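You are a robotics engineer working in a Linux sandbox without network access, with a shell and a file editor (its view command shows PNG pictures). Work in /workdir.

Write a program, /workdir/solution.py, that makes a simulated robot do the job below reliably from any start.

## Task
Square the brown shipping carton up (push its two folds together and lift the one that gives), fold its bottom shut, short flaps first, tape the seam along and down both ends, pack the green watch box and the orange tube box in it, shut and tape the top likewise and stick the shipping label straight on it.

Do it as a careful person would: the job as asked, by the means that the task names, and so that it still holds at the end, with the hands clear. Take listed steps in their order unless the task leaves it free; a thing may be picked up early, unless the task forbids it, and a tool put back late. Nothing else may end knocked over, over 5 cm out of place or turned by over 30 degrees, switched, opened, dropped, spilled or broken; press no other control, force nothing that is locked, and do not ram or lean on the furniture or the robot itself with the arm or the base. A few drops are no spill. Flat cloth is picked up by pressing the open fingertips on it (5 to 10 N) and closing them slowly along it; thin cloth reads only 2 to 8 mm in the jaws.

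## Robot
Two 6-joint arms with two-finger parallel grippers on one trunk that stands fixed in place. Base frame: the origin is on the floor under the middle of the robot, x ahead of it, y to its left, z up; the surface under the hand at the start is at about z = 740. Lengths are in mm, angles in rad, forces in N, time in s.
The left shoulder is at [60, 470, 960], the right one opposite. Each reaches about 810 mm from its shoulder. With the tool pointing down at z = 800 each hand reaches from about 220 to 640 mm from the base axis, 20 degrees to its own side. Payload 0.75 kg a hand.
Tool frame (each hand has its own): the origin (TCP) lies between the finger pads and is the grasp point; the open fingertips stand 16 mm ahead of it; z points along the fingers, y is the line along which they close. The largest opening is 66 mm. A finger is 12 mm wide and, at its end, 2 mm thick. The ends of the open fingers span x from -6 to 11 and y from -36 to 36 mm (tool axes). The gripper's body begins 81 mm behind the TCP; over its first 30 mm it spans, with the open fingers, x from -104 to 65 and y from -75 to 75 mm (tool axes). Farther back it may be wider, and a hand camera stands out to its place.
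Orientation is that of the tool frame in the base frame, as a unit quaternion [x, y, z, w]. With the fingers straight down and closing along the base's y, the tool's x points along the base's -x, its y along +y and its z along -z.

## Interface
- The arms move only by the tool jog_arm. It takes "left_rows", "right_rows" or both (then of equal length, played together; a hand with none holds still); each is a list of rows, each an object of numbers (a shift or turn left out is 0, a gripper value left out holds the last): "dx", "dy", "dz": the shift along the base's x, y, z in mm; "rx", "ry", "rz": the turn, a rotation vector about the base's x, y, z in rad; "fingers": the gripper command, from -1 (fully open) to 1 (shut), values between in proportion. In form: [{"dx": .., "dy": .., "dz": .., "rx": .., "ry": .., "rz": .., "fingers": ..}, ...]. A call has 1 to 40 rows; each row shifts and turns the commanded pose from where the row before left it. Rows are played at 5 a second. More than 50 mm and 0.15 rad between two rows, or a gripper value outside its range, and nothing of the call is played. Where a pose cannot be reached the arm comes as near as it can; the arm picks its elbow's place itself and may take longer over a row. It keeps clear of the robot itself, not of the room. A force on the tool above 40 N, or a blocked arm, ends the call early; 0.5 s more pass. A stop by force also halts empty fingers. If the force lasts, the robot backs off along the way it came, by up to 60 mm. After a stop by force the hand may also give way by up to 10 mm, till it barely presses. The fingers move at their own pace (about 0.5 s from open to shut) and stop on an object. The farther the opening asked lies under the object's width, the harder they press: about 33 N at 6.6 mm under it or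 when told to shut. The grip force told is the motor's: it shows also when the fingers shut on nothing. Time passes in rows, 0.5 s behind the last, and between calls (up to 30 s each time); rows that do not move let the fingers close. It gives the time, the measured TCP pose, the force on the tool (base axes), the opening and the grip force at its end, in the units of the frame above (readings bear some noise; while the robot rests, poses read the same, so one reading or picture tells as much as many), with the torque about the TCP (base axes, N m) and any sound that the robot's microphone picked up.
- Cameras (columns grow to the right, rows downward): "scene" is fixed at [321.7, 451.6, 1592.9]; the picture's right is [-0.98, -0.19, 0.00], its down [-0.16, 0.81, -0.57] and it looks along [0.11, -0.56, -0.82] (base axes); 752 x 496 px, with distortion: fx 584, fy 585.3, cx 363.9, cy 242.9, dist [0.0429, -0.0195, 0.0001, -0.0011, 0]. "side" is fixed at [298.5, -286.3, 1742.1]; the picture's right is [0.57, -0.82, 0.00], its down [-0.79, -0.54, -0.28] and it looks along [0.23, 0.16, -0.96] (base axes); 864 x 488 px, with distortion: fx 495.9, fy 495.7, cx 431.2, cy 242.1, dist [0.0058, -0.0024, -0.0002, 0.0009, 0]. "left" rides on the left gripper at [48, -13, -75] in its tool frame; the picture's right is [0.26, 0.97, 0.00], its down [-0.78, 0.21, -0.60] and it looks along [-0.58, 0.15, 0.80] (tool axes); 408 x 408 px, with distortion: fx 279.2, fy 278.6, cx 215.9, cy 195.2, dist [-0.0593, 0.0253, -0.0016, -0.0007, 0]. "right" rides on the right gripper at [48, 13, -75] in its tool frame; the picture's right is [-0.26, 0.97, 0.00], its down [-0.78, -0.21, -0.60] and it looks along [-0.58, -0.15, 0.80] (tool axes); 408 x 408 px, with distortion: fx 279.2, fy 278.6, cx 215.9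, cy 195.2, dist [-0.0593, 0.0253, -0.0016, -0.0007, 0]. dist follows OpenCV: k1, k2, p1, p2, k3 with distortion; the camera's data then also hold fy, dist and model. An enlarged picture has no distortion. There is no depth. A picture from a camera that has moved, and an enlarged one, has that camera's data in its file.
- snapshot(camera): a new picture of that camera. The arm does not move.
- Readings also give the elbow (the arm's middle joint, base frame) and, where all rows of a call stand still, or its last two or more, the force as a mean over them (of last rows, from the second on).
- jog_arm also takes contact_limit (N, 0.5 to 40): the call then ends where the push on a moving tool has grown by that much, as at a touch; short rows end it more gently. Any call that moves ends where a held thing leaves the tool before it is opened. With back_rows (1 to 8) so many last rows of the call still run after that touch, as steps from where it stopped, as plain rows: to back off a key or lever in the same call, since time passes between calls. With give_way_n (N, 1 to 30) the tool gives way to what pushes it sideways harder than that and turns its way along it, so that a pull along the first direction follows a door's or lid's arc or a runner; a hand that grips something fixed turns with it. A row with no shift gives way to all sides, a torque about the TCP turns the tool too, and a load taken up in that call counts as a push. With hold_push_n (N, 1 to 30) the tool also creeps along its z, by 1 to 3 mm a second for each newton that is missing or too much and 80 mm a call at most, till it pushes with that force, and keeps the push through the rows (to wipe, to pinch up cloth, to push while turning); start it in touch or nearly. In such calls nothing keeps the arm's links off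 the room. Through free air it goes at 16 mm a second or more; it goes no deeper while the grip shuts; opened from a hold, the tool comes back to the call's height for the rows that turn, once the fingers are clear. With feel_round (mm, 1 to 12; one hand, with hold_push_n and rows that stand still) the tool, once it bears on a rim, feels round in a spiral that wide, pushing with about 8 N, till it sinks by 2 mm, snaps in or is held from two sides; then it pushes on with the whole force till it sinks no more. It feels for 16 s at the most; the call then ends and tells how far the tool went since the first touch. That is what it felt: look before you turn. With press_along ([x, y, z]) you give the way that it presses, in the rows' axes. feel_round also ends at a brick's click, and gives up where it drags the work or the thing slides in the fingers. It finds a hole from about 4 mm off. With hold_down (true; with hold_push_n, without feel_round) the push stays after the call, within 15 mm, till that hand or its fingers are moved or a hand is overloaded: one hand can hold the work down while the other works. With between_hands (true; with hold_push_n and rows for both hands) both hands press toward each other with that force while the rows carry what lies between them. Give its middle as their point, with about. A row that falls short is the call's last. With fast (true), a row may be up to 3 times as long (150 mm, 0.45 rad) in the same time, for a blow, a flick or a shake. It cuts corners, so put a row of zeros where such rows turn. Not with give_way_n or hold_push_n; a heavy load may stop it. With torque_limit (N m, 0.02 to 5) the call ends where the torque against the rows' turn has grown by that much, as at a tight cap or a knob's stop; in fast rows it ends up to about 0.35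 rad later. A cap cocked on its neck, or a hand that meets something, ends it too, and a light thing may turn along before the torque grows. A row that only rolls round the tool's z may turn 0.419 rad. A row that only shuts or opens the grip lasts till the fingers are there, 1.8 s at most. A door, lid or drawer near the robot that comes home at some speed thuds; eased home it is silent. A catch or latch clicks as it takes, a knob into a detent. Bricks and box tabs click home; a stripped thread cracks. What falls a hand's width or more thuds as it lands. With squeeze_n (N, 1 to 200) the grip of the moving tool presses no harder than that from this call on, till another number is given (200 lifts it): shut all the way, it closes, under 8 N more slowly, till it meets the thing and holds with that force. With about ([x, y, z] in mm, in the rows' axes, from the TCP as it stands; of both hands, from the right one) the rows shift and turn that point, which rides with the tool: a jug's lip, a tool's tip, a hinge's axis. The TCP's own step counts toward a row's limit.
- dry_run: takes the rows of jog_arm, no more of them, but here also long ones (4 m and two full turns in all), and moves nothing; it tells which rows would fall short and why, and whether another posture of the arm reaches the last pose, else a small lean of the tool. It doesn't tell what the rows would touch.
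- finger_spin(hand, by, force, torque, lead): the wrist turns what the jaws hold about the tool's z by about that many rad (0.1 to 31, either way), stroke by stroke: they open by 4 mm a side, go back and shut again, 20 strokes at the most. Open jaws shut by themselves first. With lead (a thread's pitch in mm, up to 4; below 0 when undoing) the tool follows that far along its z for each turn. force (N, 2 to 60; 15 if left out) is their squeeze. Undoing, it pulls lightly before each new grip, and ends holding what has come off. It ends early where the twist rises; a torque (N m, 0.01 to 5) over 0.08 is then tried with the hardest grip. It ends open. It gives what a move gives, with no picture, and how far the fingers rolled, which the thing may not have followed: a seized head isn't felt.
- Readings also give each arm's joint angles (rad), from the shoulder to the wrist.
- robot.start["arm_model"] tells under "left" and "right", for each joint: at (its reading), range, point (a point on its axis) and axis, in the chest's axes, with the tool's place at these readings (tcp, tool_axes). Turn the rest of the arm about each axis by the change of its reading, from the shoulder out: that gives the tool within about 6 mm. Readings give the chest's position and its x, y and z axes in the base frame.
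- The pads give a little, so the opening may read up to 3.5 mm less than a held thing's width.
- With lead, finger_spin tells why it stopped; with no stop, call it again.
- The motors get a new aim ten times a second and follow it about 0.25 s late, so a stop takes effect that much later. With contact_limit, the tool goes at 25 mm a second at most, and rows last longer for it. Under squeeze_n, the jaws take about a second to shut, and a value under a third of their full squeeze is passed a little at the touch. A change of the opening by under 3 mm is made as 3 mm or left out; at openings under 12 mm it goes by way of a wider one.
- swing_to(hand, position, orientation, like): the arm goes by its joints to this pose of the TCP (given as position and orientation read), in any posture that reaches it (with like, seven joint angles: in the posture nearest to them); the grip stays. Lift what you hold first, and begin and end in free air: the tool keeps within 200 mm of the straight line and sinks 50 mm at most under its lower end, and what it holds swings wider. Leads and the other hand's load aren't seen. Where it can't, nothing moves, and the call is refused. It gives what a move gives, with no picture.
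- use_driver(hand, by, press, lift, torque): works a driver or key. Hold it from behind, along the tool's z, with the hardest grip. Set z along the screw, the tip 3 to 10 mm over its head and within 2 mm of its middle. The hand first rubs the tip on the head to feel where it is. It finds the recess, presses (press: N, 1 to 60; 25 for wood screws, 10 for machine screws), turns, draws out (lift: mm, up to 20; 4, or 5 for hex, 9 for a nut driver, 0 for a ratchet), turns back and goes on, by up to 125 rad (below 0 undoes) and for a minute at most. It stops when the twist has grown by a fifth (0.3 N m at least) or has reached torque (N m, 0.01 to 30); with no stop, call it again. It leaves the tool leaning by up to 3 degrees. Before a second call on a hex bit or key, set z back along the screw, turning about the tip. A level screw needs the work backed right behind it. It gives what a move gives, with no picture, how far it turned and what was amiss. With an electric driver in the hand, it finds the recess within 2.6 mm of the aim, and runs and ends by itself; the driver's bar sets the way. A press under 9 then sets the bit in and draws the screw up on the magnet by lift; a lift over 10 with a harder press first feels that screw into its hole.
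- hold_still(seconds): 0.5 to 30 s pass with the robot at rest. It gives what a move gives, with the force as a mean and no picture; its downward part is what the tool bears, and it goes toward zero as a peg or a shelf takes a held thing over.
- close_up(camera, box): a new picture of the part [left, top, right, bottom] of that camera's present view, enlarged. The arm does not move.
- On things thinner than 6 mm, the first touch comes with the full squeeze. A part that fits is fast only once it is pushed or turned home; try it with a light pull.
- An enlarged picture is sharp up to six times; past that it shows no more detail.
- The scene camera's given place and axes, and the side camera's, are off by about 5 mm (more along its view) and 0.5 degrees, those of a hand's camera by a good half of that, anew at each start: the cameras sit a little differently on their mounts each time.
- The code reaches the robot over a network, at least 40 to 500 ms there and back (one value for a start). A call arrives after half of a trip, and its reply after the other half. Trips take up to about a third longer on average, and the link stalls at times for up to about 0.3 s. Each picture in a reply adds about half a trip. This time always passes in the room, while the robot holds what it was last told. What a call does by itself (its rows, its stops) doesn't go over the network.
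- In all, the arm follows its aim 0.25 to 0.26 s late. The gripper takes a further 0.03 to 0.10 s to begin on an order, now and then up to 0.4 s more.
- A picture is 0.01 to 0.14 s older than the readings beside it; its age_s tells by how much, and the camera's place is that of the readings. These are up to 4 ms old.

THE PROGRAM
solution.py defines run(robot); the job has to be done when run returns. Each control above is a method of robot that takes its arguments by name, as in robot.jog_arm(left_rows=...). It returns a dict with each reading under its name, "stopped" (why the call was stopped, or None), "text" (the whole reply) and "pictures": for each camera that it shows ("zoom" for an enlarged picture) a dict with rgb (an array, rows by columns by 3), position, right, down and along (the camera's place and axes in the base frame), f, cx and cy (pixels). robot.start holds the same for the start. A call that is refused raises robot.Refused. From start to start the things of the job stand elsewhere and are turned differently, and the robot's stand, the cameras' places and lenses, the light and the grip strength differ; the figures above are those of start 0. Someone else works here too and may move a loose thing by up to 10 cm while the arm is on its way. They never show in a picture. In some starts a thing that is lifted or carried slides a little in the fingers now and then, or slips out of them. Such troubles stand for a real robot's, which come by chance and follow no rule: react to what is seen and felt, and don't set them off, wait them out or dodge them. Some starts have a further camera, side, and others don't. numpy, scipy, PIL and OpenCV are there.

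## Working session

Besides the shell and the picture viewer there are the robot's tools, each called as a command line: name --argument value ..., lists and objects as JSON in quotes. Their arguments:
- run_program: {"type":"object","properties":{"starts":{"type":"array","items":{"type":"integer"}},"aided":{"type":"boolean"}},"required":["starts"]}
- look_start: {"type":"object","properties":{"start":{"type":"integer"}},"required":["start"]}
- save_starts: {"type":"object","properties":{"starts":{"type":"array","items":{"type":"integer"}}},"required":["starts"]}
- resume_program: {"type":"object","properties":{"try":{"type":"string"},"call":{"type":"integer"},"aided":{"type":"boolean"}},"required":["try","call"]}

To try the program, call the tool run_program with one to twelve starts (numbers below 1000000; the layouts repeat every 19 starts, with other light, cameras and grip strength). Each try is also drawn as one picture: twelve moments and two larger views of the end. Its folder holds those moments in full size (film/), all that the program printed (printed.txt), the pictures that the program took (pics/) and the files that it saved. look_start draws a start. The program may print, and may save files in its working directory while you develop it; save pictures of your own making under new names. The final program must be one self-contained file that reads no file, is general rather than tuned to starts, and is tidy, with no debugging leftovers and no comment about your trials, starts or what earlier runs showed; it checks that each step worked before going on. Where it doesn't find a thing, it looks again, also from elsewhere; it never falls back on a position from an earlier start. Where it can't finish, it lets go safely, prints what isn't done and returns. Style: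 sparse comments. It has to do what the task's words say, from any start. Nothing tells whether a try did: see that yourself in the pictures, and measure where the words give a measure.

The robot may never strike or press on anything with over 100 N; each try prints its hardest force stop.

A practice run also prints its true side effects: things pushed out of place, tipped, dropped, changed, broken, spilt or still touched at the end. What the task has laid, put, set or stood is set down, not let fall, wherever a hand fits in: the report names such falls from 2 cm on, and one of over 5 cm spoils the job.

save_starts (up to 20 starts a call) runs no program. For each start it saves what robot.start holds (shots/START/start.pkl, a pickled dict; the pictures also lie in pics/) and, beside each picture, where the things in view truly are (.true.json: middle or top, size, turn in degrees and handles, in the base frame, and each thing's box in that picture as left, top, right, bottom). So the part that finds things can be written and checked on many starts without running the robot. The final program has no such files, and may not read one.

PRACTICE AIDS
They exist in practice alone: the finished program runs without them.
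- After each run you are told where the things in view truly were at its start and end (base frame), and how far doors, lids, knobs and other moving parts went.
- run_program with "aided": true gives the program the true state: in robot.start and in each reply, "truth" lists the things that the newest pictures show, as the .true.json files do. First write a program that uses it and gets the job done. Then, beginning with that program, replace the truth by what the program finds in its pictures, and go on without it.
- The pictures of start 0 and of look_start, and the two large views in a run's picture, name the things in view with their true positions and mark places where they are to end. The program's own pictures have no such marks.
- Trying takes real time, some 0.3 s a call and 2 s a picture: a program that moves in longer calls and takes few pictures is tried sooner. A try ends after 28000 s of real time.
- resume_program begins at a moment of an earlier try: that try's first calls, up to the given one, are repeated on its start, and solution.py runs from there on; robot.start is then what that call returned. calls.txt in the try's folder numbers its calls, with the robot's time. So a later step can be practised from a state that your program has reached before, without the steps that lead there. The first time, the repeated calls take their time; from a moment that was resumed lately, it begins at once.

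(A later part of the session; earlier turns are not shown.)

```bash
cd /workdir; cat src/28_sight* src/30_flat*
```

```text
def sample(image, uv, order=1):
    return map_coordinates(image, [uv[..., 1], uv[..., 0]], order=order)


def ramp(value, low, high):
    return np.clip((value - low) / (high - low), 0, 1)


def on_table(pose, P):
    """Points of a thing that lies at pose (x, y, yaw); pose may be a stack of poses."""
    pose, P = np.asarray(pose, float), np.asarray(P, float)
    x, y, yaw = np.moveaxis(pose, -1, 0)[(..., *[None] * (P.ndim - 1))]
    c, s = np.cos(yaw), np.sin(yaw)
    return np.stack([x + c * P[..., 0] - s * P[..., 1], y + s * P[..., 0] + c * P[..., 1], TABLE + P[..., 2] + 0 * x], -1)


def raw_tones(cam):
    L = np.log(cv2.GaussianBlur(cam.rgb.astype(np.float32), (0, 0), 0.7) + 4)
    return np.dstack([L[..., 0] - L[..., 2], L[..., 1] - (L[..., 0] + L[..., 2]) / 2, L.mean(2)])


def table_tone(cam, free):
    uv = cam.project(corners(range(300, 620, 6), range(-600, 300, 6), (TABLE,)))
    u, v = uv[sample(free, uv, 0) > 0].round().astype(int).T
    tones = raw_tones(cam)[v, u] if len(u) > 150 else raw_tones(cam)[free > 0]
    return np.median(tones[tones[:, 0] < np.percentile(tones[:, 0], 15) + 0.15], 0)


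class View:
    """A picture's colours against the table's grey, each from 0 to 1, and its edges."""

    def __init__(self, cam, free, grey):
        self.cam, self.free, self.grey = cam, free, grey
        self.tones = tones = (raw_tones(cam) - grey).astype(np.float32)
        warm, green, light = np.moveaxis(tones, 2, 0)
        lit, pale = ramp(light, -2.2, -1.6), ramp(warm, 0.36, 0.24) * ramp(green, 0.2, 0.1)
        self.colours = {'brown': ramp(warm, 0.24, 0.4) * ramp(green, -0.2, -0.1) * ramp(green, 0.4, 0.3) * lit,
                        'orange': ramp(warm, 0.72, 0.95) * ramp(green, -0.25, -0.15) * lit,
                        'red': ramp(warm, 0.6, 0.9) * ramp(green, -0.2, -0.3) * lit,
                        'green': ramp(green - 0.25 * warm, 0.15, 0.3) * lit,
                        'white': ramp(light, -0.1, 0.25) * pale,
                        'dark': ramp(light, -0.15, -0.45) * pale}
        self.colours['card'] = self.colours['brown'] * (1 - self.colours['orange'])
        for name in GOODS:  # white letters break these colours up
            self.colours[name] = cv2.morphologyEx(self.colours[name], cv2.MORPH_CLOSE, np.ones((9, 9)))
        gx, gy = (cv2.Sobel(tones * np.float32([1.5, 2.5, 1]), -1, *d, scale=1 / 8) for d in ((1, 0), (0, 1)))
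        self.tensor = [(a * b).sum(2) for a, b in ((gx, gx), (gx, gy), (gy, gy))]

    def without(self, parts):
        view = copy.copy(self)
        view.free = self.free * ~paint(self.cam, parts, 2)
        return view

    def likeness(self, weights):
        return (weights.get('else', 0) + sum(w * self.colours[name] for name, w in weights.items() if name != 'else')) * self.free

    def contrast(self, P, along):
        """How clear an edge runs through each point, from 0 to 1, and whether the point shows."""
        uv = self.cam.project(P)
        t = self.cam.project(P + along) - uv
        xx, xy, yy = (sample(image, uv) for image in self.tensor)
        square = (t ** 2).sum(-1) + 1e-9
        across = (xx * t[..., 1] ** 2 - 2 * xy * t[..., 0] * t[..., 1] + yy * t[..., 0] ** 2) / square
        strength = np.sqrt(np.maximum(0, across - 2 * (xx + yy - across)))
        return strength / (strength + 0.06), sample(self.free, uv, 0)


def lines(ends, step=7):
    """Points along these lines, and their directions."""
    rows = [np.r_[p, unit(np.subtract(b, a))] for a, b in ends for p in np.linspace(a, b, int(math.dist(a, b) / step) + 2)[1:-1]]
    return np.array(rows)


def block_edges(parts, step=7):
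    first, second = np.array([(i, i | k) for k in (1, 2, 4) for i in range(8) if not i & k]).T
    A, D = parts[:, first].reshape(-1, 3), (parts[:, second] - parts[:, first]).reshape(-1, 3)
    length = np.linalg.norm(D, axis=1)
    count = np.where(length > 10, np.ceil(length / step), 0).astype(int)
    i = np.repeat(np.arange(len(A)), count)
    t = (np.arange(len(i)) - (np.cumsum(count) - count)[i] + 0.5) / count[i]
    return np.c_[A[i] + t[:, None] * D[i], D[i] / length[i, None]]


def circle(x, y, z, radius, count):
    return np.array([(x + radius * math.cos(a), y + radius * math.sin(a), z, -math.sin(a), math.cos(a), 0) for a in np.arange(count) * 2 * math.pi / count])


def hidden(eye, P, parts):
    """Which points lie behind these blocks."""
    axes = parts[:, 8:]
    spans = axes @ parts[:, :8].transpose(0, 2, 1)
    start, run = np.einsum('kij,nj->nki', axes, P), np.einsum('kij,nj->nki', axes, eye - P) + 1e-9
    t = np.stack([(spans.min(2) + 0.6 - start) / run, (spans.max(2) - 0.6 - start) / run])
    return (np.maximum(t.min(0).max(2), 0) < t.max(0).min(2)).any(1)


def poses_round(pose, step, turn, n, turns=None):
    turns = n if turns is None else turns
    return pose + corners(*[np.arange(-k, k + 1) * d for k, d in ((n, step), (n, step), (turns, turn))])


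class Model:
    """A thing's look. patches: (points, weights of the colours there); edges: points and directions; body: blocks that hide its edges."""

    def __init__(self, patches, edges, body=solids()):
        self.patches, self.edges, self.body = patches, edges, body
        self.radius = np.linalg.norm(edges[:, :2], axis=1).max()

    def colour_score(self, views, poses, thin=1):
        total = 0
        for P, weights in self.patches:
            P = P[::thin]
            for view in views:
                image = view.likeness(weights)
                total += np.concatenate([sample(image, view.cam.project(on_table(some, P)), int(thin == 1)).mean(1)
                                         for some in np.array_split(poses, len(poses) // 4000 + 1)])
        return total

    def resemblance(self, views, pose):
        """The share of the best possible colour score that the thing reaches, where it shows."""
        best = sum((max(0, *[w for name, w in weights.items() if name != 'else']) + weights.get('else', 0))
                   * sample(view.free, view.cam.project(on_table(pose, P)), 0).mean() for P, weights in self.patches for view in views)
        return self.colour_score(views, pose[None])[0] / max(best, 0.05)

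    def edge_score(self, views, poses):
        """The edges' clearness, summed over the views, and how much of them shows."""
        total, shown = 0, 0
        for view in views:
            middle = poses[len(poses) // 2]
            E = self.edges[~hidden(rot_z(-middle[2]) @ (view.cam.pos - on_table(middle, 0 * Z)), self.edges[:, :3], self.body)]
            P = on_table(poses, E[:, :3])
            clear, free = view.contrast(P, on_table(poses, E[:, :3] + E[:, 3:]) - P)
            total, shown = total + ((clear - 0.15) * free).mean(1), shown + free.mean(1)
        return total, shown

    def search(self, views, low, high, step, yaws):
        """The likeliest few poses in a region, by colour alone."""
        poses = corners(np.arange(low[0], high[0], step), np.arange(low[1], high[1], step), yaws)
        score, found = self.colour_score(views, poses, 3), []
        for _ in range(4):
            found.append(poses[score.argmax()])
            score[np.linalg.norm((poses - found[-1]) * (1, 1, self.radius), axis=1) < 3 * step] = -9
        return found

    def fit(self, views, guesses, reach=12.0):
        """The best pose near the guesses, the clearness of its edges there and how much of them shows."""
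        fits = []
        for pose in guesses:
            step = reach / 3
            while step > 0.2:
                poses = poses_round(pose, step, step / self.radius, 3 if step > 1.2 else 1)
                edges, shown = self.edge_score(views, poses) if step < 5 else (0, 0)
                score = self.colour_score(views, poses) + 2 * edges
                pose, step = poses[score.argmax()], step / 2
            fits.append((score.max(), pose, edges[score.argmax()] / max(shown[score.argmax()], 0.01), shown[score.argmax()]))
        return max(fits, key=lambda fit: fit[0])[1:]


def grid(x, y, z, step):
    return corners(*[np.linspace(a, b, max(2, round((b - a) / step) + 1)) for a, b in (x, y)], (z,))


def ring(x, y, z, step=20):
    P = corners(x, y, (z,))[[0, 1, 3, 2, 0]]
    return lines(zip(P, P[1:]), step)


def box_model(name, floor=BOARD[2]):
    """Its top is printed: half in its colour, half in white."""
    (x, y, _), top = GOODS[name] / 2, floor + GOODS[name][2]
    body = block((floor + top) / 2 * Z, np.eye(3), GOODS[name])
    return Model([(grid((3 - x, x - 3), (5, y - 2), top, 5), {name: 1.9, 'else': -0.4}),
                  (grid((3 - x, x - 3), (2 - y, -2), top, 7), {'white': 0.4, name: -0.4, 'brown': -0.5, 'dark': -0.3, 'else': 0.1}),
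                  (ring((-x - 28, x + 28), (-y - 28, y + 28), (floor + top) / 2)[:, :3], {name: -1})], block_edges(body, 5), body)


def leaflet_model():
    (low, a), (high, b), half = (-96, 0), (80, 265), 210
    face = np.array([(low + t * (high - low), y, t * b) for t in np.linspace(0.04, 0.8, 5) for y in np.linspace(6 - half, half - 6, 12)])
    beside = np.vstack([face[::12] - 22 * Y, face[11::12] + 22 * Y, face[:12] * (1, 1, 0) - 25 * X])
    rim = [(high, half, b), (low, half, a), (low, -half, a), (high, -half, b)]
    return Model([(face, {'white': 2, 'card': 0.8, 'else': -0.8}), (beside, {'white': -1})], lines(zip(rim, rim[1:]), 12))


def gun_model():
    handle = solids(corners((-153, -27), (-29, -7), (11, 47)))
    return Model([(circle(35, 8, 58, 24, 18)[:, :3], {'red': 2, 'else': -1}), (circle(35, 8, 54, 48, 18)[:, :3], {'orange': 1, 'else': -0.5}),
                  (grid((-148, -60), (-25, -11), 47, 8), {'red': 2, 'else': -1})],
                 np.vstack([circle(35, 8, 54, 54.5, 30), circle(35, 8, 58, 38, 20), block_edges(handle)]), handle)


def label_model():
    x, y = np.outer(LABEL / 2, (-1, 1))
    return Model([(grid(x * 0.9, y * 0.9, FEEDER[2], 12), {'white': 1.5, 'else': -0.5}),
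                  (corners(range(-25, 80, 8), (-52, -45, 45, 52), (FEEDER[2],)), {'dark': 2, 'else': -1})], ring(x, y, FEEDER[2], 5))


def board_model():
    x, y = np.outer(BOARD[:2] / 2, (-1, 1))
    return Model([(grid(x * 0.94, y * 0.94, BOARD[2], 20), {'card': 2, 'else': -1}), (ring(x * 1.1, y * 1.1, 0)[:, :3], {'card': -1})], ring(x, y, BOARD[2]))


def flat_model():
    E, N = flat_outline()
    return Model([(grid((-172, 172), (-118, 118), 9, 35), {'card': 2, 'else': -1}), (ring((-190, 190), (-139, 139), 5, 30)[:, :3], {'card': -1})],
                 np.c_[E, np.cross(N, Z)])


def inner_points(parts, step):
    parts = parts.copy()
    parts[:, :8] = 0.92 * parts[:, :8] + 0.08 * parts[:, :8].mean(1, keepdims=True)
    return block_edges(parts, step)[::2, :3]


def carton_model(box):
    body = box.but(p=(box.p[2] - TABLE) * Z, R=np.eye(3)).panels()
    return Model([(inner_points(body, 40), {'brown': 4, 'else': -3})], block_edges(body, 10), body)


def panel_score(views, box, which):
    """How well these panels of the carton agree with the pictures."""
    body = box.panels()
    E, P, total = block_edges(body[which], 6), inner_points(body[which], 20), 0
    for view in views:
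        clear, free = view.contrast(E[:, :3], E[:, 3:])
        uv = view.cam.project(P)
        total += ((clear - 0.17) * free * ~hidden(view.cam.pos, E[:, :3], body)).sum()
        total -= 2 * ((1 - sample(view.colours['brown'], uv)) * sample(view.free, uv, 0) * ~hidden(view.cam.pos, P, box.solid())).sum()
    return total


def fit_carton(views, box, wide=False):
    """The carton's place, skew and flap angles that fit best, the clearness of its edges and how much of them shows."""
    def place(box, guesses, reach):
        pose, clear, shown = carton_model(box).fit(views, guesses, reach)
        return box.moved(pose), clear, shown

    def bend(box, side, angle):
        return box.but(upper=np.where(np.arange(4) == side, angle, box.upper))

    expected = box
    guesses = carton_model(box).search(views, box.p - 130, box.p + 130, 12, box.yaw + np.radians(np.arange(-40, 41, 8))) if wide else []
    box = place(box, [box.pose] + guesses, 27)[0]
    for step in (4, 2):
        skews = box.skew + step * np.arange(-4, 5)
        box = box.but(skew=max(skews, key=lambda a: panel_score(views, box.but(skew=a), np.r_[0:4, 8:12]) - 0.3 * abs(a - expected.skew)))
        for side in range(4):
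            angles = np.arange(-72, 105, 4) if step == 4 else box.upper[side] + np.arange(-6, 7, 2)
            box = bend(box, side, max(angles, key=lambda a: panel_score(views, bend(box, side, a), [4 + side]) - 0.1 * abs(a - expected.upper[side])))
        box, clear, shown = place(box, [box.pose], 3 * step)
    return box, clear, shown


def warmth(cam, blur=0.7):
    rgb = cam.rgb.astype(np.float32)
    return cv2.GaussianBlur(rgb[..., 0] - rgb[..., 2], (0, 0), blur)


def flat_outline():
    """Points on the flat carton's edges and their inward normals. x runs from the low fold to the raised one, 0 in the middle."""
    edges = [((0, -49), (0, 49), (1, 0)), ((SPAN, -53), (SPAN, 53), (-1, 0))]
    for s in (1, -1):
        edges += [((3, 129 * s), (147, 129 * s), (0, -s)), ((153, 129 * s), (357, 129 * s), (0, -s)),
                  ((3, 56 * s), (3, 125 * s), (1, 0)), ((357, 56 * s), (357, 129 * s), (-1, 0)),
                  ((147, 56 * s), (147, 125 * s), (-1, 0)), ((153, 56 * s), (153, 125 * s), (1, 0))]
    rows = []
    for a, b, n in edges:
        for x, y in np.linspace(a, b, int(math.dist(a, b) / 7) + 2)[1:-1]:
            rows.append([x - SPAN / 2, y, CARD if x < SHORT and abs(y) > 128 else min(12.2, 7 + x * 5.2 / SHORT), *n, 0])
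    return np.array(rows)[:, :3], np.array(rows)[:, 3:]


def find_steps(cam, image, free, P, inward, along, reach, least=12):
    """Where the picture steps up across each model edge point: pixels, normals, and which were found."""
    u = cam.project(P)
    t = cam.project(P + along) - u
    t /= np.linalg.norm(t, axis=1, keepdims=True) + 1e-9
    n = np.c_[-t[:, 1], t[:, 0]]
    n *= np.sign(((cam.project(P + inward) - u) * n).sum(1))[:, None]
    s = np.arange(-reach - 1, reach + 1.1, 0.5)
    line = u[:, None] + s[:, None] * n[:, None]
    f = sum(sample(image, line + k * t[:, None]) for k in (-1, 0, 1)) / 3
    ok = sample(free, line, 0) > 0
    g = (f[:, 4:] - f[:, :-4]) * (ok[:, 4:] & ok[:, :-4])
    i, r = np.clip(g.argmax(1), 1, g.shape[1] - 2), np.arange(len(u))
    a, b, c = g[r, i - 1], g[r, i], g[r, i + 1]
    d = s[2:-2][i] + 0.5 * np.clip(0.5 * (a - c) / np.minimum(a - 2 * b + c, -1e-6), -1, 1)
    return u + d[:, None] * n, n, (b > least) & (a > 0) & (c > 0) & ok[:, len(s) // 2]


def in_sight(arm, cam, q):
    """The arm's solids that can come into this camera's picture."""
    parts = arm_solids(arm, q)
    return np.delete(parts, np.r_[FINGERS:FINGERS + 5, -2, -1], 0) if norm(arm.place(q)[0] - cam.pos) < 120 else parts


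def free_view(rig, cam, margin=5):
    free = ~paint(cam, np.concatenate([in_sight(arm, cam, arm.q) for arm in rig.arms.values()]), margin)
    free[:2] = free[-2:] = free[:, :2] = free[:, -2:] = False
    return free.astype(np.uint8)


def table_edge(views):
    xs = np.arange(165, 345, 1.0)
    P = corners(xs, range(-600, 340, 8), (TABLE,)).reshape(len(xs), -1, 3)
    score = sum((clear * free).sum(1) for clear, free in (view.contrast(P, Y) for view in views))
    return xs[score > 0.4 * score.max() + 0.6 * score.min()].max() - 2


def match_flat(cam, free, pose, wide):
    """Fits the flat carton's outline in one picture, up to wide pixels from where it is expected."""
    E, N = flat_outline()
    P, N = on_table(pose, E), N @ rot_z(pose[2]).T
    image, soft = warmth(cam), warmth(cam, 1.5)
    u, inner, outer = cam.project(P), cam.project(P + 3 * N), cam.project(P - 3 * N)
    middle = cam.K[:2, 2]
    shifts = corners(*[np.arange(-wide, wide + 1, 3)] * 2, (0,))[:, None, :2]
    best = -1, None
    for a in np.radians(np.arange(-8, 9, 2)) * min(1, wide / 30):
        def turned(uv):
            return (uv - middle) @ rot_z(a)[:2, :2].T + middle + shifts
        A, B = turned(inner), turned(outer)
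        score = (np.clip(sample(soft, A, 0) - sample(soft, B, 0), -10, 30) * sample(free, A, 0) * sample(free, B, 0)).sum(1)
        if score.max() > best[0]:
            best = score.max(), turned(u)[score.argmax()]

    def moved(x):
        return cam.at(cam.pos + x[:3], rot(x[3:] / 300) @ cam.R)

    if best[1] is None or cam.inside(u).sum() < 30:
        return None
    seen = cam.inside(u)
    x = least_squares(lambda x: np.r_[(moved(x).project(P[seen]) - best[1][seen]).ravel(), 2 * x[:3]], np.zeros(6)).x
    for reach in (8, 6, 4, 3, 2):
        q, n, good = find_steps(moved(x), image, free, P, N, np.cross(N, Z), reach)
        if good.sum() < 40:
            return None
        x = least_squares(lambda x: np.r_[((moved(x).project(P[good]) - q[good]) * n[good]).sum(1), 0.02 * x],
                          x, loss='cauchy', f_scale=0.6).x
    good &= abs(((moved(x).project(P) - q) * n).sum(1)) < 1.2
    if good.sum() < max(40, 0.55 * (sample(free, moved(x).project(P), 0) > 0).sum()):
        return None
    return E[good], q[good], n[good]


ERR_SPREAD = np.r_[[rad(3.5)] * 6, [5.0] * 3, [rad(0.4)] * 2, [2.0] * 3, [rad(0.3)] * 3]


def view_postures(arm, target, distance, rng, count=150):
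    """Postures in which the hand's camera looks down at target."""
    found = []
    for _ in range(30 * count):
        along = rot_z(rng.uniform(-math.pi, math.pi)) @ rot_y(0.85 * rng.uniform() ** 0.7) @ -Z
        C = frame(along, rng.normal(size=3))
        R = C @ arm.mount[1].T
        q, room = arm.solve(target - rng.uniform(0.87, 1.13) * distance * (along - 0.12 * C[:, 1]) - R @ arm.mount[0], R, vec(0.8, 0.3, 1.2, 0, 1.2, 0))
        if room > 0.02 and q[4] > 0.4 and abs(q[3]) < 1.5:
            found.append(q)
            if len(found) == count:
                break
    return found


def telling_views(arm, postures, count):
    """Those postures that together tell most about the arm's errors."""
    views, chosen, known = [], [], np.eye(17)
    for q in postures:
        p0, R0 = arm.camera(q)
        moves = [arm.camera(q, arm.err + 0.01 * d) for d in np.diag(ERR_SPREAD)]
        J = np.array([np.r_[p1 - p0, 300 * unrot(R1 @ R0.T)] for p1, R1 in moves]).T / 0.01
        views.append((q, J.T @ J))
    while views and len(chosen) < count:
        q, gain = views.pop(int(np.argmax([np.linalg.slogdet(known + g)[1] for _, g in views])))
        chosen.append(q)
        known = known + gain
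    return chosen


def adjust(rig, pose, sights, pull=0.0):
    """Fits the arms' and cameras' errors and the carton's pose to all edge points; gives the misfit of each picture."""
    names = list(rig.fixed)
    spread = np.r_[ERR_SPREAD, ERR_SPREAD, np.tile([4, 4, 4, rad(0.4), rad(0.4), rad(0.4)], len(names)), 100, 100, 1]
    if pull:
        spread[-3:] = pull, pull, pull / 100

    def misfits(x):
        x, out = x * spread, []
        for name, cam, (E, q, n) in sights:
            if name in HANDS:
                k = 17 * HANDS.index(name)
                cam = cam.at(*rig.arms[name].camera(cam.q, x[k:k + 17]))
            else:
                k = 34 + 6 * names.index(name)
                cam = rig.corrected(name, cam, x[k:k + 6])
            out.append(((cam.project(on_table(pose + x[-3:], E)) - q) * n).sum(1))
        return out

    x = np.r_[rig.left.err, rig.right.err, np.ravel([rig.fixed_err[n] for n in names]), 0, 0, 0] / spread
    for loss in ('linear', 'soft_l1'):
        x = least_squares(lambda x: np.r_[np.concatenate(misfits(x)), x * 1.0], x, loss=loss, f_scale=1.0, max_nfev=12).x
    out, x = misfits(x), x * spread
    rig.left.err, rig.right.err = x[:17], x[17:34]
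    rig.fixed_err = dict(zip(names, x[34:-3].reshape(-1, 6)))
    return pose + x[-3:], [float(np.sqrt(np.mean(e ** 2))) for e in out]
```

```bash
cd /workdir; cat src/55_survey* src/60_square*
```

```text
# How each thing looks, the region in which it is sought, the step of the search and the yaws.
SOUGHT = {'flat': (flat_model(), (280, -520), (640, 120), 20, np.arange(0, 180, 8)),
          'leaflet': (leaflet_model(), (650, -520), (960, 120), 20, np.arange(-30, 31, 6)),
          'gun': (gun_model(), (280, -780), (620, -250), 12, np.arange(-40, 41, 8)),
          'label': (label_model(), (440, -160), (720, 360), 10, np.arange(-48, 49, 8)),
          'green': (box_model('green'), (210, -130), (600, 420), 9, np.arange(0, 360, 15)),
          'orange': (box_model('orange'), (210, -130), (600, 420), 8, np.arange(0, 360, 15)),
          'board': (board_model(), (270, -60), (540, 360), 15, np.arange(-40, 41, 8))}
SHAPES = {'flat': block(6 * Z, np.eye(3), (SPAN, 258, 12)), 'leaflet': LEAFLET, 'gun': placed(GUN, 29 * Z, np.eye(3)),
          'label': block(vec(26, 0, FEEDER[2] / 2), np.eye(3), FEEDER), 'board': block(BOARD[2] / 2 * Z, np.eye(3), BOARD),
          **{name: block((BOARD[2] + size[2] / 2) * Z, np.eye(3), size) for name, size in GOODS.items()}}


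class Surveying(Hands):
    def view(self, name, P=None, half=0):
        cam = self.rig.zoom(name, P, half) if half and name not in HANDS else self.rig.look(name)
        free = free_view(self.rig, cam)
        if name not in self.grey:
            self.grey[name] = table_tone(cam, free)
        return View(cam, free, self.grey[name])

    def views(self, points, least=0.25):
        """Pictures from all cameras that see enough of these points."""
        middle = points.mean(0)
        half = np.linalg.norm(points - middle, axis=1).max() + 70
        near = [h for h in HANDS if norm(self.rig.arms[h].point - middle) < 520]
        return [self.view(name, middle, half) for name in [*self.rig.fixed, *near] if self.share(name, points) >= least]

    def watch(self, arm, points, distance, anew=False):
        """Takes the hand to where its camera sees the points and the arm hides few of them from the fixed cameras."""
        postures = view_postures(arm, points.mean(0), distance, self.rng) + [arm.goal_q] * (not anew)
        ways = np.array([norm((q - arm.goal_q) * (3, 3, 2, 1, 1.5, 0.7)) for q in postures])
        picks = np.argsort(abs(ways - 2.5 * anew))[:50]
        gap = clearance(arm, [postures[i] for i in picks], self.around(arm), 66)
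        worth = {i: sum((1.5 if name == arm.name else 1) * self.share(name, points, {arm: postures[i]}) for name in (arm.name, *self.rig.fixed))
                 - 0.12 * abs(ways[i] - 2.5 * anew) for i in picks[gap > 35]}
        if worth and ways[max(worth, key=worth.get)]:
            self.travel(arm, postures[max(worth, key=worth.get)], None if len(arm.held) else OPEN)

    def lay(self, name, pose):
        self.poses[name] = pose
        self.things[name] = placed(SHAPES[name], on_table(pose, 0 * Z), rot_z(pose[2]))

    def match(self, name, views, near=None):
        """The thing's pose in these pictures, first sought near its last place, or None."""
        model, low, high, step, yaws = SOUGHT[name]
        others = np.concatenate([solids()] + [self.things[n] for n in self.poses if n != name and n in self.things and (n != 'board') and (name not in GOODS or n not in GOODS)])
        views = [view.without(others) for view in views]
        for wide in [False] * (near is not None) + [True]:
            guesses = model.search(views, low, high, step, np.radians(yaws)) if wide else [near]
            if name == 'flat' and wide:
                guesses = [guesses[0], guesses[0] + (0, 0, math.pi)]
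            pose, clear, shown = model.fit(views, guesses, 1.5 * step)
            if name in GOODS:  # it may rest on the board, on the table or on both
                fits = {floor: box_model(name, floor).fit(views, [pose], 8) for floor in (9, 4, 0)}
                self.floors[name] = max(fits, key=lambda floor: fits[floor][1] + 0.003 * floor)
                pose, clear, shown = fits[self.floors[name]]
            like = model.resemblance(views, pose)
            self.matched(name, views, pose, clear, shown, like)
            if clear > (0.3 if name == 'leaflet' else 0.38) and shown > 0.4 and like > 0.15:
                return vec(*pose[:2], wrap(pose[2]))
        return None

    def matched(self, *found):
        pass

    def find(self, name, arm, first=0, distance=340):
        """Looks for a thing from where the hands are, and then from elsewhere."""
        _, low, high, _, _ = SOUGHT[name]
        for attempt in range(first, 5):
            if name in self.poses and attempt < 2:
                points = self.things[name][:, :8].reshape(-1, 3)
                points = np.vstack([points, (points + points.mean(0)) / 2])
            else:
                points, distance = grid(*(np.array([low, high]).T * 0.8 + np.add(low, high)[:, None] * 0.1), TABLE + 30, 70), 430
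            if attempt:
                self.watch(arm, points, distance, attempt > 1)
            self.seen = self.views(points)
            pose = self.match(name, self.seen, self.poses.get(name))
            if pose is not None:
                self.lay(name, pose)
                return pose
        raise Trouble('the %s is not to be seen' % name)

    def still_there(self, name):
        """A last look from close by, before the hand closes in."""
        before = self.poses[name]
        pose = self.match(name, self.views(block_edges(self.things[name], 40)[:, :3]), before)
        if pose is not None:
            self.lay(name, pose)
            if norm((pose - before)[:2]) > 12 or abs(math.sin(pose[2] - before[2])) > 0.12:
                raise Trouble('the %s has been moved' % name)
        return self.poses[name]

    def carton_points(self):
        return inner_points(self.carton.panels()[:8], 90)

    def see_carton(self, arm=None):
        """Measures the opened carton; with an arm, that hand goes to look, else the cameras stay as they are."""
        for attempt in range(4 if arm else 1):
            points = self.carton_points()
            if arm:
                self.watch(arm, points, 400, attempt > 0)
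            self.seen = self.views(points)
            for wide in (False, True):
                box, clear, shown = fit_carton(self.seen, self.carton, wide)
                self.fitted(box, clear, shown, arm)
                if clear > 0.12 and shown > 0.5:
                    self.carton = box
                    return True
        if arm:
            raise Trouble('the carton is not to be seen standing')
        return False

    def fitted(self, *found):
        pass

    def carton_still_there(self):
        before = self.carton
        if self.see_carton() and norm((self.carton.pose - before.pose) * (1, 1, 100)) > 12:
            raise Trouble('the carton has been moved')
        self.carton = before

    def calibrate(self):
        """Finds the arms' and cameras' errors from pictures of the flat carton."""
        rig = self.rig

        def sight(name, pose, wide):
            cam = self.view(name, on_table(pose, 0 * Z), 270).cam
            found = match_flat(cam, free_view(rig, cam), pose, wide)
            return [(name, cam, found)] if found else []

        pose = self.poses['flat']
        for _ in range(3):
            sights = [s for name in rig.fixed for s in sight(name, pose, 18)]
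            for arm, side in ((self.left, 1), (self.right, -1)):
                target = on_table(pose, side * np.clip(-200 - side * pose[1], 0, 100) * np.sign(math.sin(pose[2])) * X)
                postures = view_postures(arm, target, 335, self.rng)
                self.park(self.right if arm is self.left else self.left)
                postures = telling_views(arm, [q for q, gap in zip(postures, clearance(arm, postures, self.around(arm), 66)) if gap > 40], 6)
                while postures:
                    self.travel(arm, postures.pop(int(np.argmin([abs(q - arm.goal_q).sum() for q in postures]))), OPEN)
                    sights += sight(arm.name, pose, 48)
            self.watch(self.right, on_table(pose, grid((-170, 170), (-120, 120), 5, 60)), 430)
            now = self.match('flat', [self.view(name) for name in rig.fixed], pose)
            if now is not None and norm((now - pose) * (1, 1, 200)) > 12:
                pose = now
            elif min(sum(name == hand for name, _, _ in sights) for hand in HANDS) >= 4:
                pose, misfit = self.adjust(pose, sights)
                if max(misfit) < 1.5:
                    return self.lay('flat', pose)
        raise Trouble('the arms could not be measured against the cameras')

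    def adjust(self, pose, sights):
        return adjust(self.rig, pose, sights)

    def survey(self):
        rig, left, right = self.rig, self.left, self.right
        self.things = {'table': solids(corners((180, 1100), (-900, 900), (300, TABLE))), 'unseen': solids(corners((180, 1100), (-900, 900), (TABLE, TABLE + 90))),
                       'leaflet': solids(corners((620, 1100), (-700, 300), (TABLE, TABLE + 265)))}
        self.park(left)
        for attempt in range(3):
            self.watch(right, WORK, 430, attempt > 0)
            views = [self.view(name) for name in rig.fixed]
            for name in ('flat', 'leaflet'):
                pose = self.match(name, views)
                if pose is not None:
                    self.lay(name, pose)
            if 'flat' in self.poses:
                break
        else:
            raise Trouble('the flat carton is not to be seen')
        self.calibrate()
        seen = []
        for arm, names, region in ((right, ['gun'], grid((320, 600), (-680, -400), TABLE + 30, 70)),
                                   (left, ['label', 'green', 'orange', 'board'], grid((280, 640), (-20, 300), TABLE + 30, 70))):
            self.watch(arm, region, 420)
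            views = self.views(region)
            seen += views
            for name in names:
                pose = self.match(name, views)
                self.lay(name, self.find(name, arm, 1) if pose is None else pose)
        seen += [self.view(name) for name in rig.fixed]
        pose = self.match('leaflet', seen, self.poses.get('leaflet'))
        if pose is not None:
            self.lay('leaflet', pose)
        self.edge = table_edge([view.without(np.concatenate([self.things[name] for name in self.poses])) for view in seen])
        del self.things['unseen']
        self.park(left)


PINCH_AT, PINCH_DEPTH = 25.0, 40.0


def on_raised_flap(pose, x, r, angle):
    return on_table(pose, np.stack(np.broadcast_arrays(x, -53 - r * math.cos(rad(angle)), 10.5 + r * math.sin(rad(angle))), -1))


class Squaring(Surveying):
    def flat_gap(self, poses):
        things = np.concatenate([s for name, s in self.things.items() if name not in ('flat', 'table')] + [TRUNK])
        flats = np.concatenate([block(on_table(pose, 15 * Z), rot_z(pose[2]), (SPAN, 258, 30)) for pose in poses])
        return min(gaps(flats, things).min(), min(pose[0] for pose in poses) - self.edge - 90)

    def drag(self, goal):
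        """Open fingertips carry the flat carton along; rubbing round in small circles lets it turn with them."""
        rig, right, pose = self.rig, self.right, self.poses['flat']
        turn, right.tip = wrap(goal[2] - pose[2]), TIP

        def path(via, end, turn, ts):
            return np.column_stack([np.interp(ts, (0, 0.25, 0.75, 1), c) for c in zip(pose[:2], via, via, end)] + [pose[2] + turn * ts])

        via = (pose + goal)[:2] / 2
        ts = np.linspace(0.12, 0.88, 4 + int(abs(turn) / 0.25))
        via = via + max(grid((-90, 90), (-90, 90), 0, 15)[:, :2], key=lambda d: min(30, self.flat_gap(path(via + d, goal[:2], turn, ts))) - 0.1 * norm(d))
        end, turn = (goal[:2], 1.1 * turn) if abs(turn) < 1.1 else (via, math.copysign(1, turn))
        loops = math.ceil(abs(turn) / 0.3 - 0.2)
        ts = np.linspace(0, 1, 10 * loops + 11)
        circles = np.array([rot_z(2 * math.pi * (loops + 1) * t)[:, 0] for t in ts]) * np.interp(ts, (0, 0.15, 0.9, 1), (0, 22, 22, 0))[:, None] * (loops > 0)
        poses = path(via, end, turn, ts)

        def rub(x, heading):
            way = [with_point(TIP, on_table(p, vec(x, 0, 12)) + c, fork(rot_z(p[2] + rad(heading))[:, 0], 90)) for p, c in zip(poses, circles)]
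            return [(way[0][0] + 70 * Z, way[0][1])] + way

        _, way, q = self.choose(right, rub, [(x, h) for x in (0, 40, -40) for h in (90, 0, 180, 270)], self.around(right, ('flat', 'table')), opening=66, enough=12)
        self.travel(right, q, OPEN)
        self.still_there('flat')
        rig.move({right: [(way[1][0] + 8 * Z, None)]})
        rig.settle(right)
        rig.move({right: way[1:2]}, loads={right: -10 * Z}, rest=2)
        rig.move({right: way[2:]}, step=16)
        rig.move({right: [(right.pose[0] + 5 * Z, None)]}, loads={right: 0 * Z}, step=2)
        self.leave(right, 80 * Z)
        self.lay('flat', poses[-1])
        self.find('flat', right, 1, 430)

    def raising(self, pose, pick):
        """The ways to hold the flat carton down, to lever its flap up and to pinch that."""
        left, right = self.left, self.right
        ex, ey = rot_z(pose[2])[:, :2].T

        def hold(x, pitch, turn):
            return [with_point(vec(6, 0, 16), on_table(pose, vec(x, -20, z)), fork(rot_z(turn) @ ex, pitch)) for z in (60, 10)]

        def lever(pitch):
            return [with_point(vec(0, -33, 16), on_table(pose, vec(48, y, z)), chisel(ey, pitch)) for y, z in ((-138, 60), (-138, 4.5), (-50, 75))]

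        yield pick(right, lever, [(48,), (52,)], self.around(right, ('flat', 'table', 'arm')), opening=66, skip=FINGERS, enough=12)
        yield pick(left, hold, [(x, p, t) for x in (-95, -135) for t in (0.2, 0.4, 0, 0.55) for p in (46, 52)], self.around(left, ('flat', 'arm')), opening=66, skip=FINGERS, enough=12)

    def bring_flat(self):
        """Slides the flat carton to where both hands can work on it."""
        def room(pose, need):
            least = self.flat_gap([pose]) + 5
            for plan in self.raising(pose, self.best) if least > need else ():
                least = min(least, plan[0])
                if least <= need:
                    break
            return least

        for _ in range(9):
            pose = self.poses['flat']
            if room(pose, 4) > 4:
                return
            places = corners(range(425, 501, 15), range(-320, -100, 15), np.radians([-105, -98, -91, -84]))
            best = 0, None
            for place in sorted(places, key=lambda p: norm(p[:2] - pose[:2]) + 100 * abs(wrap(p[2] - pose[2]))):
                least = 99
                for d in ((0, 0, 0), (-8, 0, 0.05), (8, -8, -0.05), (0, 8, 0.05)):
                    least = min(least, room(place + d, best[0] + 0.5)) if least > best[0] + 0.5 else 0
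                best = max(best, (least, place), key=lambda b: b[0] - 0.5 * (b[1] is place))
                if best[0] > 7:
                    break
            self.planned(best)
            if best[1] is None:
                break
            self.drag(best[1])
        raise Trouble('the flat carton could not be brought within reach')

    def planned(self, what):
        pass

    def raise_flap(self):
        """The left hand holds the flat carton down while the right levers the upper long flap up."""
        rig, left, right, pose = self.rig, self.left, self.right, self.poses['flat']
        ex, ey = rot_z(pose[2])[:, :2].T
        left.tip, right.tip = vec(6, 0, 16), vec(0, -33, 16)

        def W(*P):
            return on_table(pose, vec(*P))

        (_, way, q), (_, held, q_held) = self.raising(pose, self.choose)
        self.travel(right, q, OPEN)
        self.travel(left, q_held, OPEN)
        self.still_there('flat')
        R = way[0][1]
        rig.move({left: [(held[1][0] + 10 * Z, None)], right: [way[1]]})
        rig.settle(left, right)
        rig.move({left: [held[1]], right: [with_point(right.tip, W(48, -137, 4.5), R)]}, loads={left: -22 * Z})
        rig.move({right: [with_point(right.tip, W(48, -123, 4.5), R)]}, step=5)
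        for a in (6, 14, 24, 36, 48, 60, 72, 84, 90):
            c, s = math.cos(rad(a)), math.sin(rad(a))
            edge, n = W(48, -53 - FLAP * c, 8.7 + FLAP * s), ey * s + Z * c
            push = min(9, max(right.more(n) @ n, min(1, a / 22) * 6)) * n
            steady = left.more([X, Y], 10) - (push - right.load) * (0.5, 0.5, 0)
            rig.move({right: [with_point(right.tip, edge + R[:, 2] * (8 + a / 12), R)], left: [(None, None)]}, loads={right: push, left: steady}, step=6)
        rig.move({right: [with_point(right.tip, W(48, y, z), R) for y, z in ((-90, 58), (-130, 75))], left: [(None, None)]},
                 loads={right: 0 * Z, left: -15 * Z}, step=12)
        rig.move({left: [(left.pose[0] + 4 * Z, None), held[0], (held[0][0] + 70 * Z - 70 * ex, None)]}, loads={left: 0 * Z})

    def see_raised_flap(self):
        pose, scores = self.find('flat', self.right, 1, 400), {}
        for angle in range(0, 80, 2):
            rim = on_raised_flap(pose, np.array([-27, -27, 177, 177]), np.array([25, FLAP, FLAP, 25]), angle)
            E = lines(zip(rim, rim[1:]))
            scores[angle] = sum(((clear - 0.1) * free).mean() for clear, free in (view.contrast(E[:, :3], E[:, 3:]) for view in self.seen))
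        return pose, max(scores, key=scores.get)

    def pinch_flap(self, pose, angle):
        rig, right, self.spring = self.rig, self.right, angle
        right.tip = np.zeros(3)
        before, at = (on_raised_flap(pose, PINCH_AT, r, angle) for r in (101, PINCH_DEPTH))

        def carry(flip):
            R = chisel(rot_z(pose[2])[:, 1], max(42, angle), flip)
            return [(before, R), (at, R), (at + 130 * Z, R)] + self.righting(flip)

        (self.flip,), _, q = self.choose(right, carry, [(1,), (-1,)], self.around(right, ('flat', 'table', 'arm')), -5, opening=40, skip=FINGERS)
        self.travel(right, q, -0.2)
        self.still_there('flat')
        rig.settle(right)
        rig.go(right, at, step=10)
        rig.go(right, grip=SHUT, rest=4)
        self.note('pinched')
        if right.opening < 1:
            raise Trouble('the flap was missed')

    def standing(self):
        x, y, yaw = self.place
        return Carton(vec(x, y, TABLE + FLAP + HEIGHT), rot_z(yaw), 0, (0, 0, 0, -self.spring))

    def righting(self, flip):
        """The hand's poses from holding the carton aloft, its walls hanging, to holding it upright over its place."""
        self.flip = flip
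        p0, p1 = vec(370, -110, 1050), self.pinch_pose(self.standing(), self.spring)[0] * (1, 1, 0) + 1050 * Z
        return [(p0 + t * (p1 - p0) + math.sin(math.pi * t) * vec(-35, -35, 35), rot_z(t * (self.place[2] - math.pi / 2)) @ rot_y(t * rad(168 - 2 * self.spring)) @ chisel(X, self.spring, flip))
                for t in np.linspace(0, 1, 6)]

    def pinched(self, pose, angle, skew):
        """The carton as it hangs from its right long flap, bent outward by angle."""
        model = Carton(np.zeros(3), np.eye(3), skew, (0, 0, 0, -angle))
        p, R = self.pinch_pose(model, angle)
        turn = pose[1] @ R.T
        return model.but(p=pose[0] - turn @ p, R=turn)

    def pinch_pose(self, carton, angle):
        P, normal = carton.on_flap(RIGHT, -angle, PINCH_DEPTH, SHORT / 2 - PINCH_AT, CARD / 2)
        return P, frame(carton.on_flap(RIGHT, -angle, 0, 0, 0)[0] - carton.on_flap(RIGHT, -angle, 1, 0, 0)[0], self.flip * normal)

    def open_walls(self):
        """The carton hangs from its flap; the left hand pushes the short wall round and past square."""
        rig, left, right = self.rig, self.left, self.right
        self.things.pop('flat', None)
        self.poses.pop('flat', None)
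        aloft = self.righting(self.flip)[0]
        rig.move({right: [(right.goal[0] + 130 * Z, None), aloft]}, step=20)
        rig.settle(right)
        hanging = self.pinched(right.pose, self.spring - 14, 0)
        ex, ey, ez = hanging.R.T
        fold = hanging.at(LONG / 2, -SHORT / 2, -14)
        self.carton = self.pinched(right.pose, self.spring - 14, 60)
        left.tip = TIP
        bend = 152

        def at(angle, off=0.0, turn=0.0, flip=1):
            c, s = math.cos(rad(angle)), math.sin(rad(angle))
            normal = s * ex - c * ey
            return with_point(TIP, fold + 105 * (c * ex + s * ey) + (7 + off) * normal, fork(rot_z(turn) @ -Y, 58 - 0.44 * angle, flip)), normal

        def push(turn, flip):
            return [at(20, 50, turn, flip)[0]] + [at(a, 0, turn, flip)[0] for a in (20, 55, 90, bend)]

        option, _, q = self.choose(left, push, [(t, f) for f in (1, -1) for t in (0, 0.25, -0.2)], self.around(left, ('carton',)), opening=0)
        self.travel(left, q, SHUT)
        angles = np.linspace(20, bend, 10)
        rig.move({left: [at(a, 0, *option)[0] for a in angles]}, loads={left: [-at(a)[1] * (0.5 + a / 55) for a in angles]}, step=12, rest=2)
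        self.note('bent')
        rig.move({left: [at(a, 0, *option)[0] for a in (130, 110, 90)] + [at(85, 50, *option)[0]]}, loads={left: 0 * Z}, step=15)
        self.note('released')
        self.carton = self.pinched(right.pose, self.spring - 14, 0)
        self.park(left)

    def stand_up(self):
        rig, right = self.rig, self.right
        self.carton, standing = None, self.standing()
        p, R = self.pinch_pose(standing, self.spring + 12)
        rig.move({right: self.righting(self.flip)[1:]}, turn=0.12)
        rig.settle(right)
        self.note('upright')
        rig.move({right: [(p + 45 * Z, R)]})
        rig.move({right: [(p + 15 * Z, R), self.pinch_pose(standing, self.spring)]}, loads={right: [0 * Z, -5 * Z]}, step=8, turn=0.05, rest=2)
        self.note('down')
        rig.move({right: [(right.pose[0], None)]}, loads={right: 0 * Z}, rest=1)
        rig.go(right, grip=-0.2, rest=3)
        rig.shift(right, -75 * right.goal[1][:, 2], step=20)
        self.carton = standing

    def shift_carton(self, place):
        """Takes the standing carton by its right long flap and slides it to place."""
        rig, right, box = self.rig, self.right, self.carton
        right.tip = np.zeros(3)
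        goal = box.moved(place)

        def slide(x, flip):
            def pose(carton, r):
                P, normal = carton.on_flap(RIGHT, box.upper[RIGHT], r, x, CARD / 2)
                return P, frame(carton.on_flap(RIGHT, box.upper[RIGHT], r - 1, x, CARD / 2)[0] - P, flip * normal)
            return [pose(box, 108), pose(box, 48), pose(goal, 48), pose(goal, 108)]

        _, way, q = self.choose(right, slide, [(x, f) for x in (0, -30, 30) for f in (1, -1)], self.around(right, ('carton',)), opening=40)
        self.travel(right, q, -0.2)
        self.carton_still_there()
        rig.move({right: way[1:2]}, step=15)
        rig.go(right, grip=SHUT, rest=4)
        rig.move({right: [(way[2][0] + 2 * Z, way[2][1])]}, step=10, turn=0.07)
        rig.settle(right, within=2)
        rig.go(right, grip=-0.2, rest=3)
        rig.move({right: way[3:]}, step=20)
        self.carton = goal

    def bring_carton(self, place, within=8):
        for _ in range(2):
            if norm((self.carton.pose - place) * (1, 1, 70)) < within:
                break
            self.shift_carton(place)
            self.see_carton(self.right)
            within *= 2

    def choose_place(self):
        """Where the carton is to stand: in reach of both hands and clear of the other things."""
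        things, x = np.concatenate([s for name, s in self.things.items() if name not in ('table', 'flat')]), max(self.edge + 114, 370)
        y = max(range(-95, -186, -5), key=lambda y: min(35, gaps(block(vec(x, y, TABLE + 50), np.eye(3), (217, 157, 90)), things)[0]))
        self.place = vec(x, y, 0)

    def square(self):
        if self.carton is None:
            self.choose_place()
            pose, angle = self.see_raised_flap()
            if angle < 30:
                self.bring_flat()
                self.raise_flap()
                pose, angle = self.see_raised_flap()
                if angle < 30:
                    raise Trouble('the flap did not come up')
            self.pinch_flap(pose, angle)
            self.open_walls()
            self.stand_up()
        self.see_carton(self.right)
```

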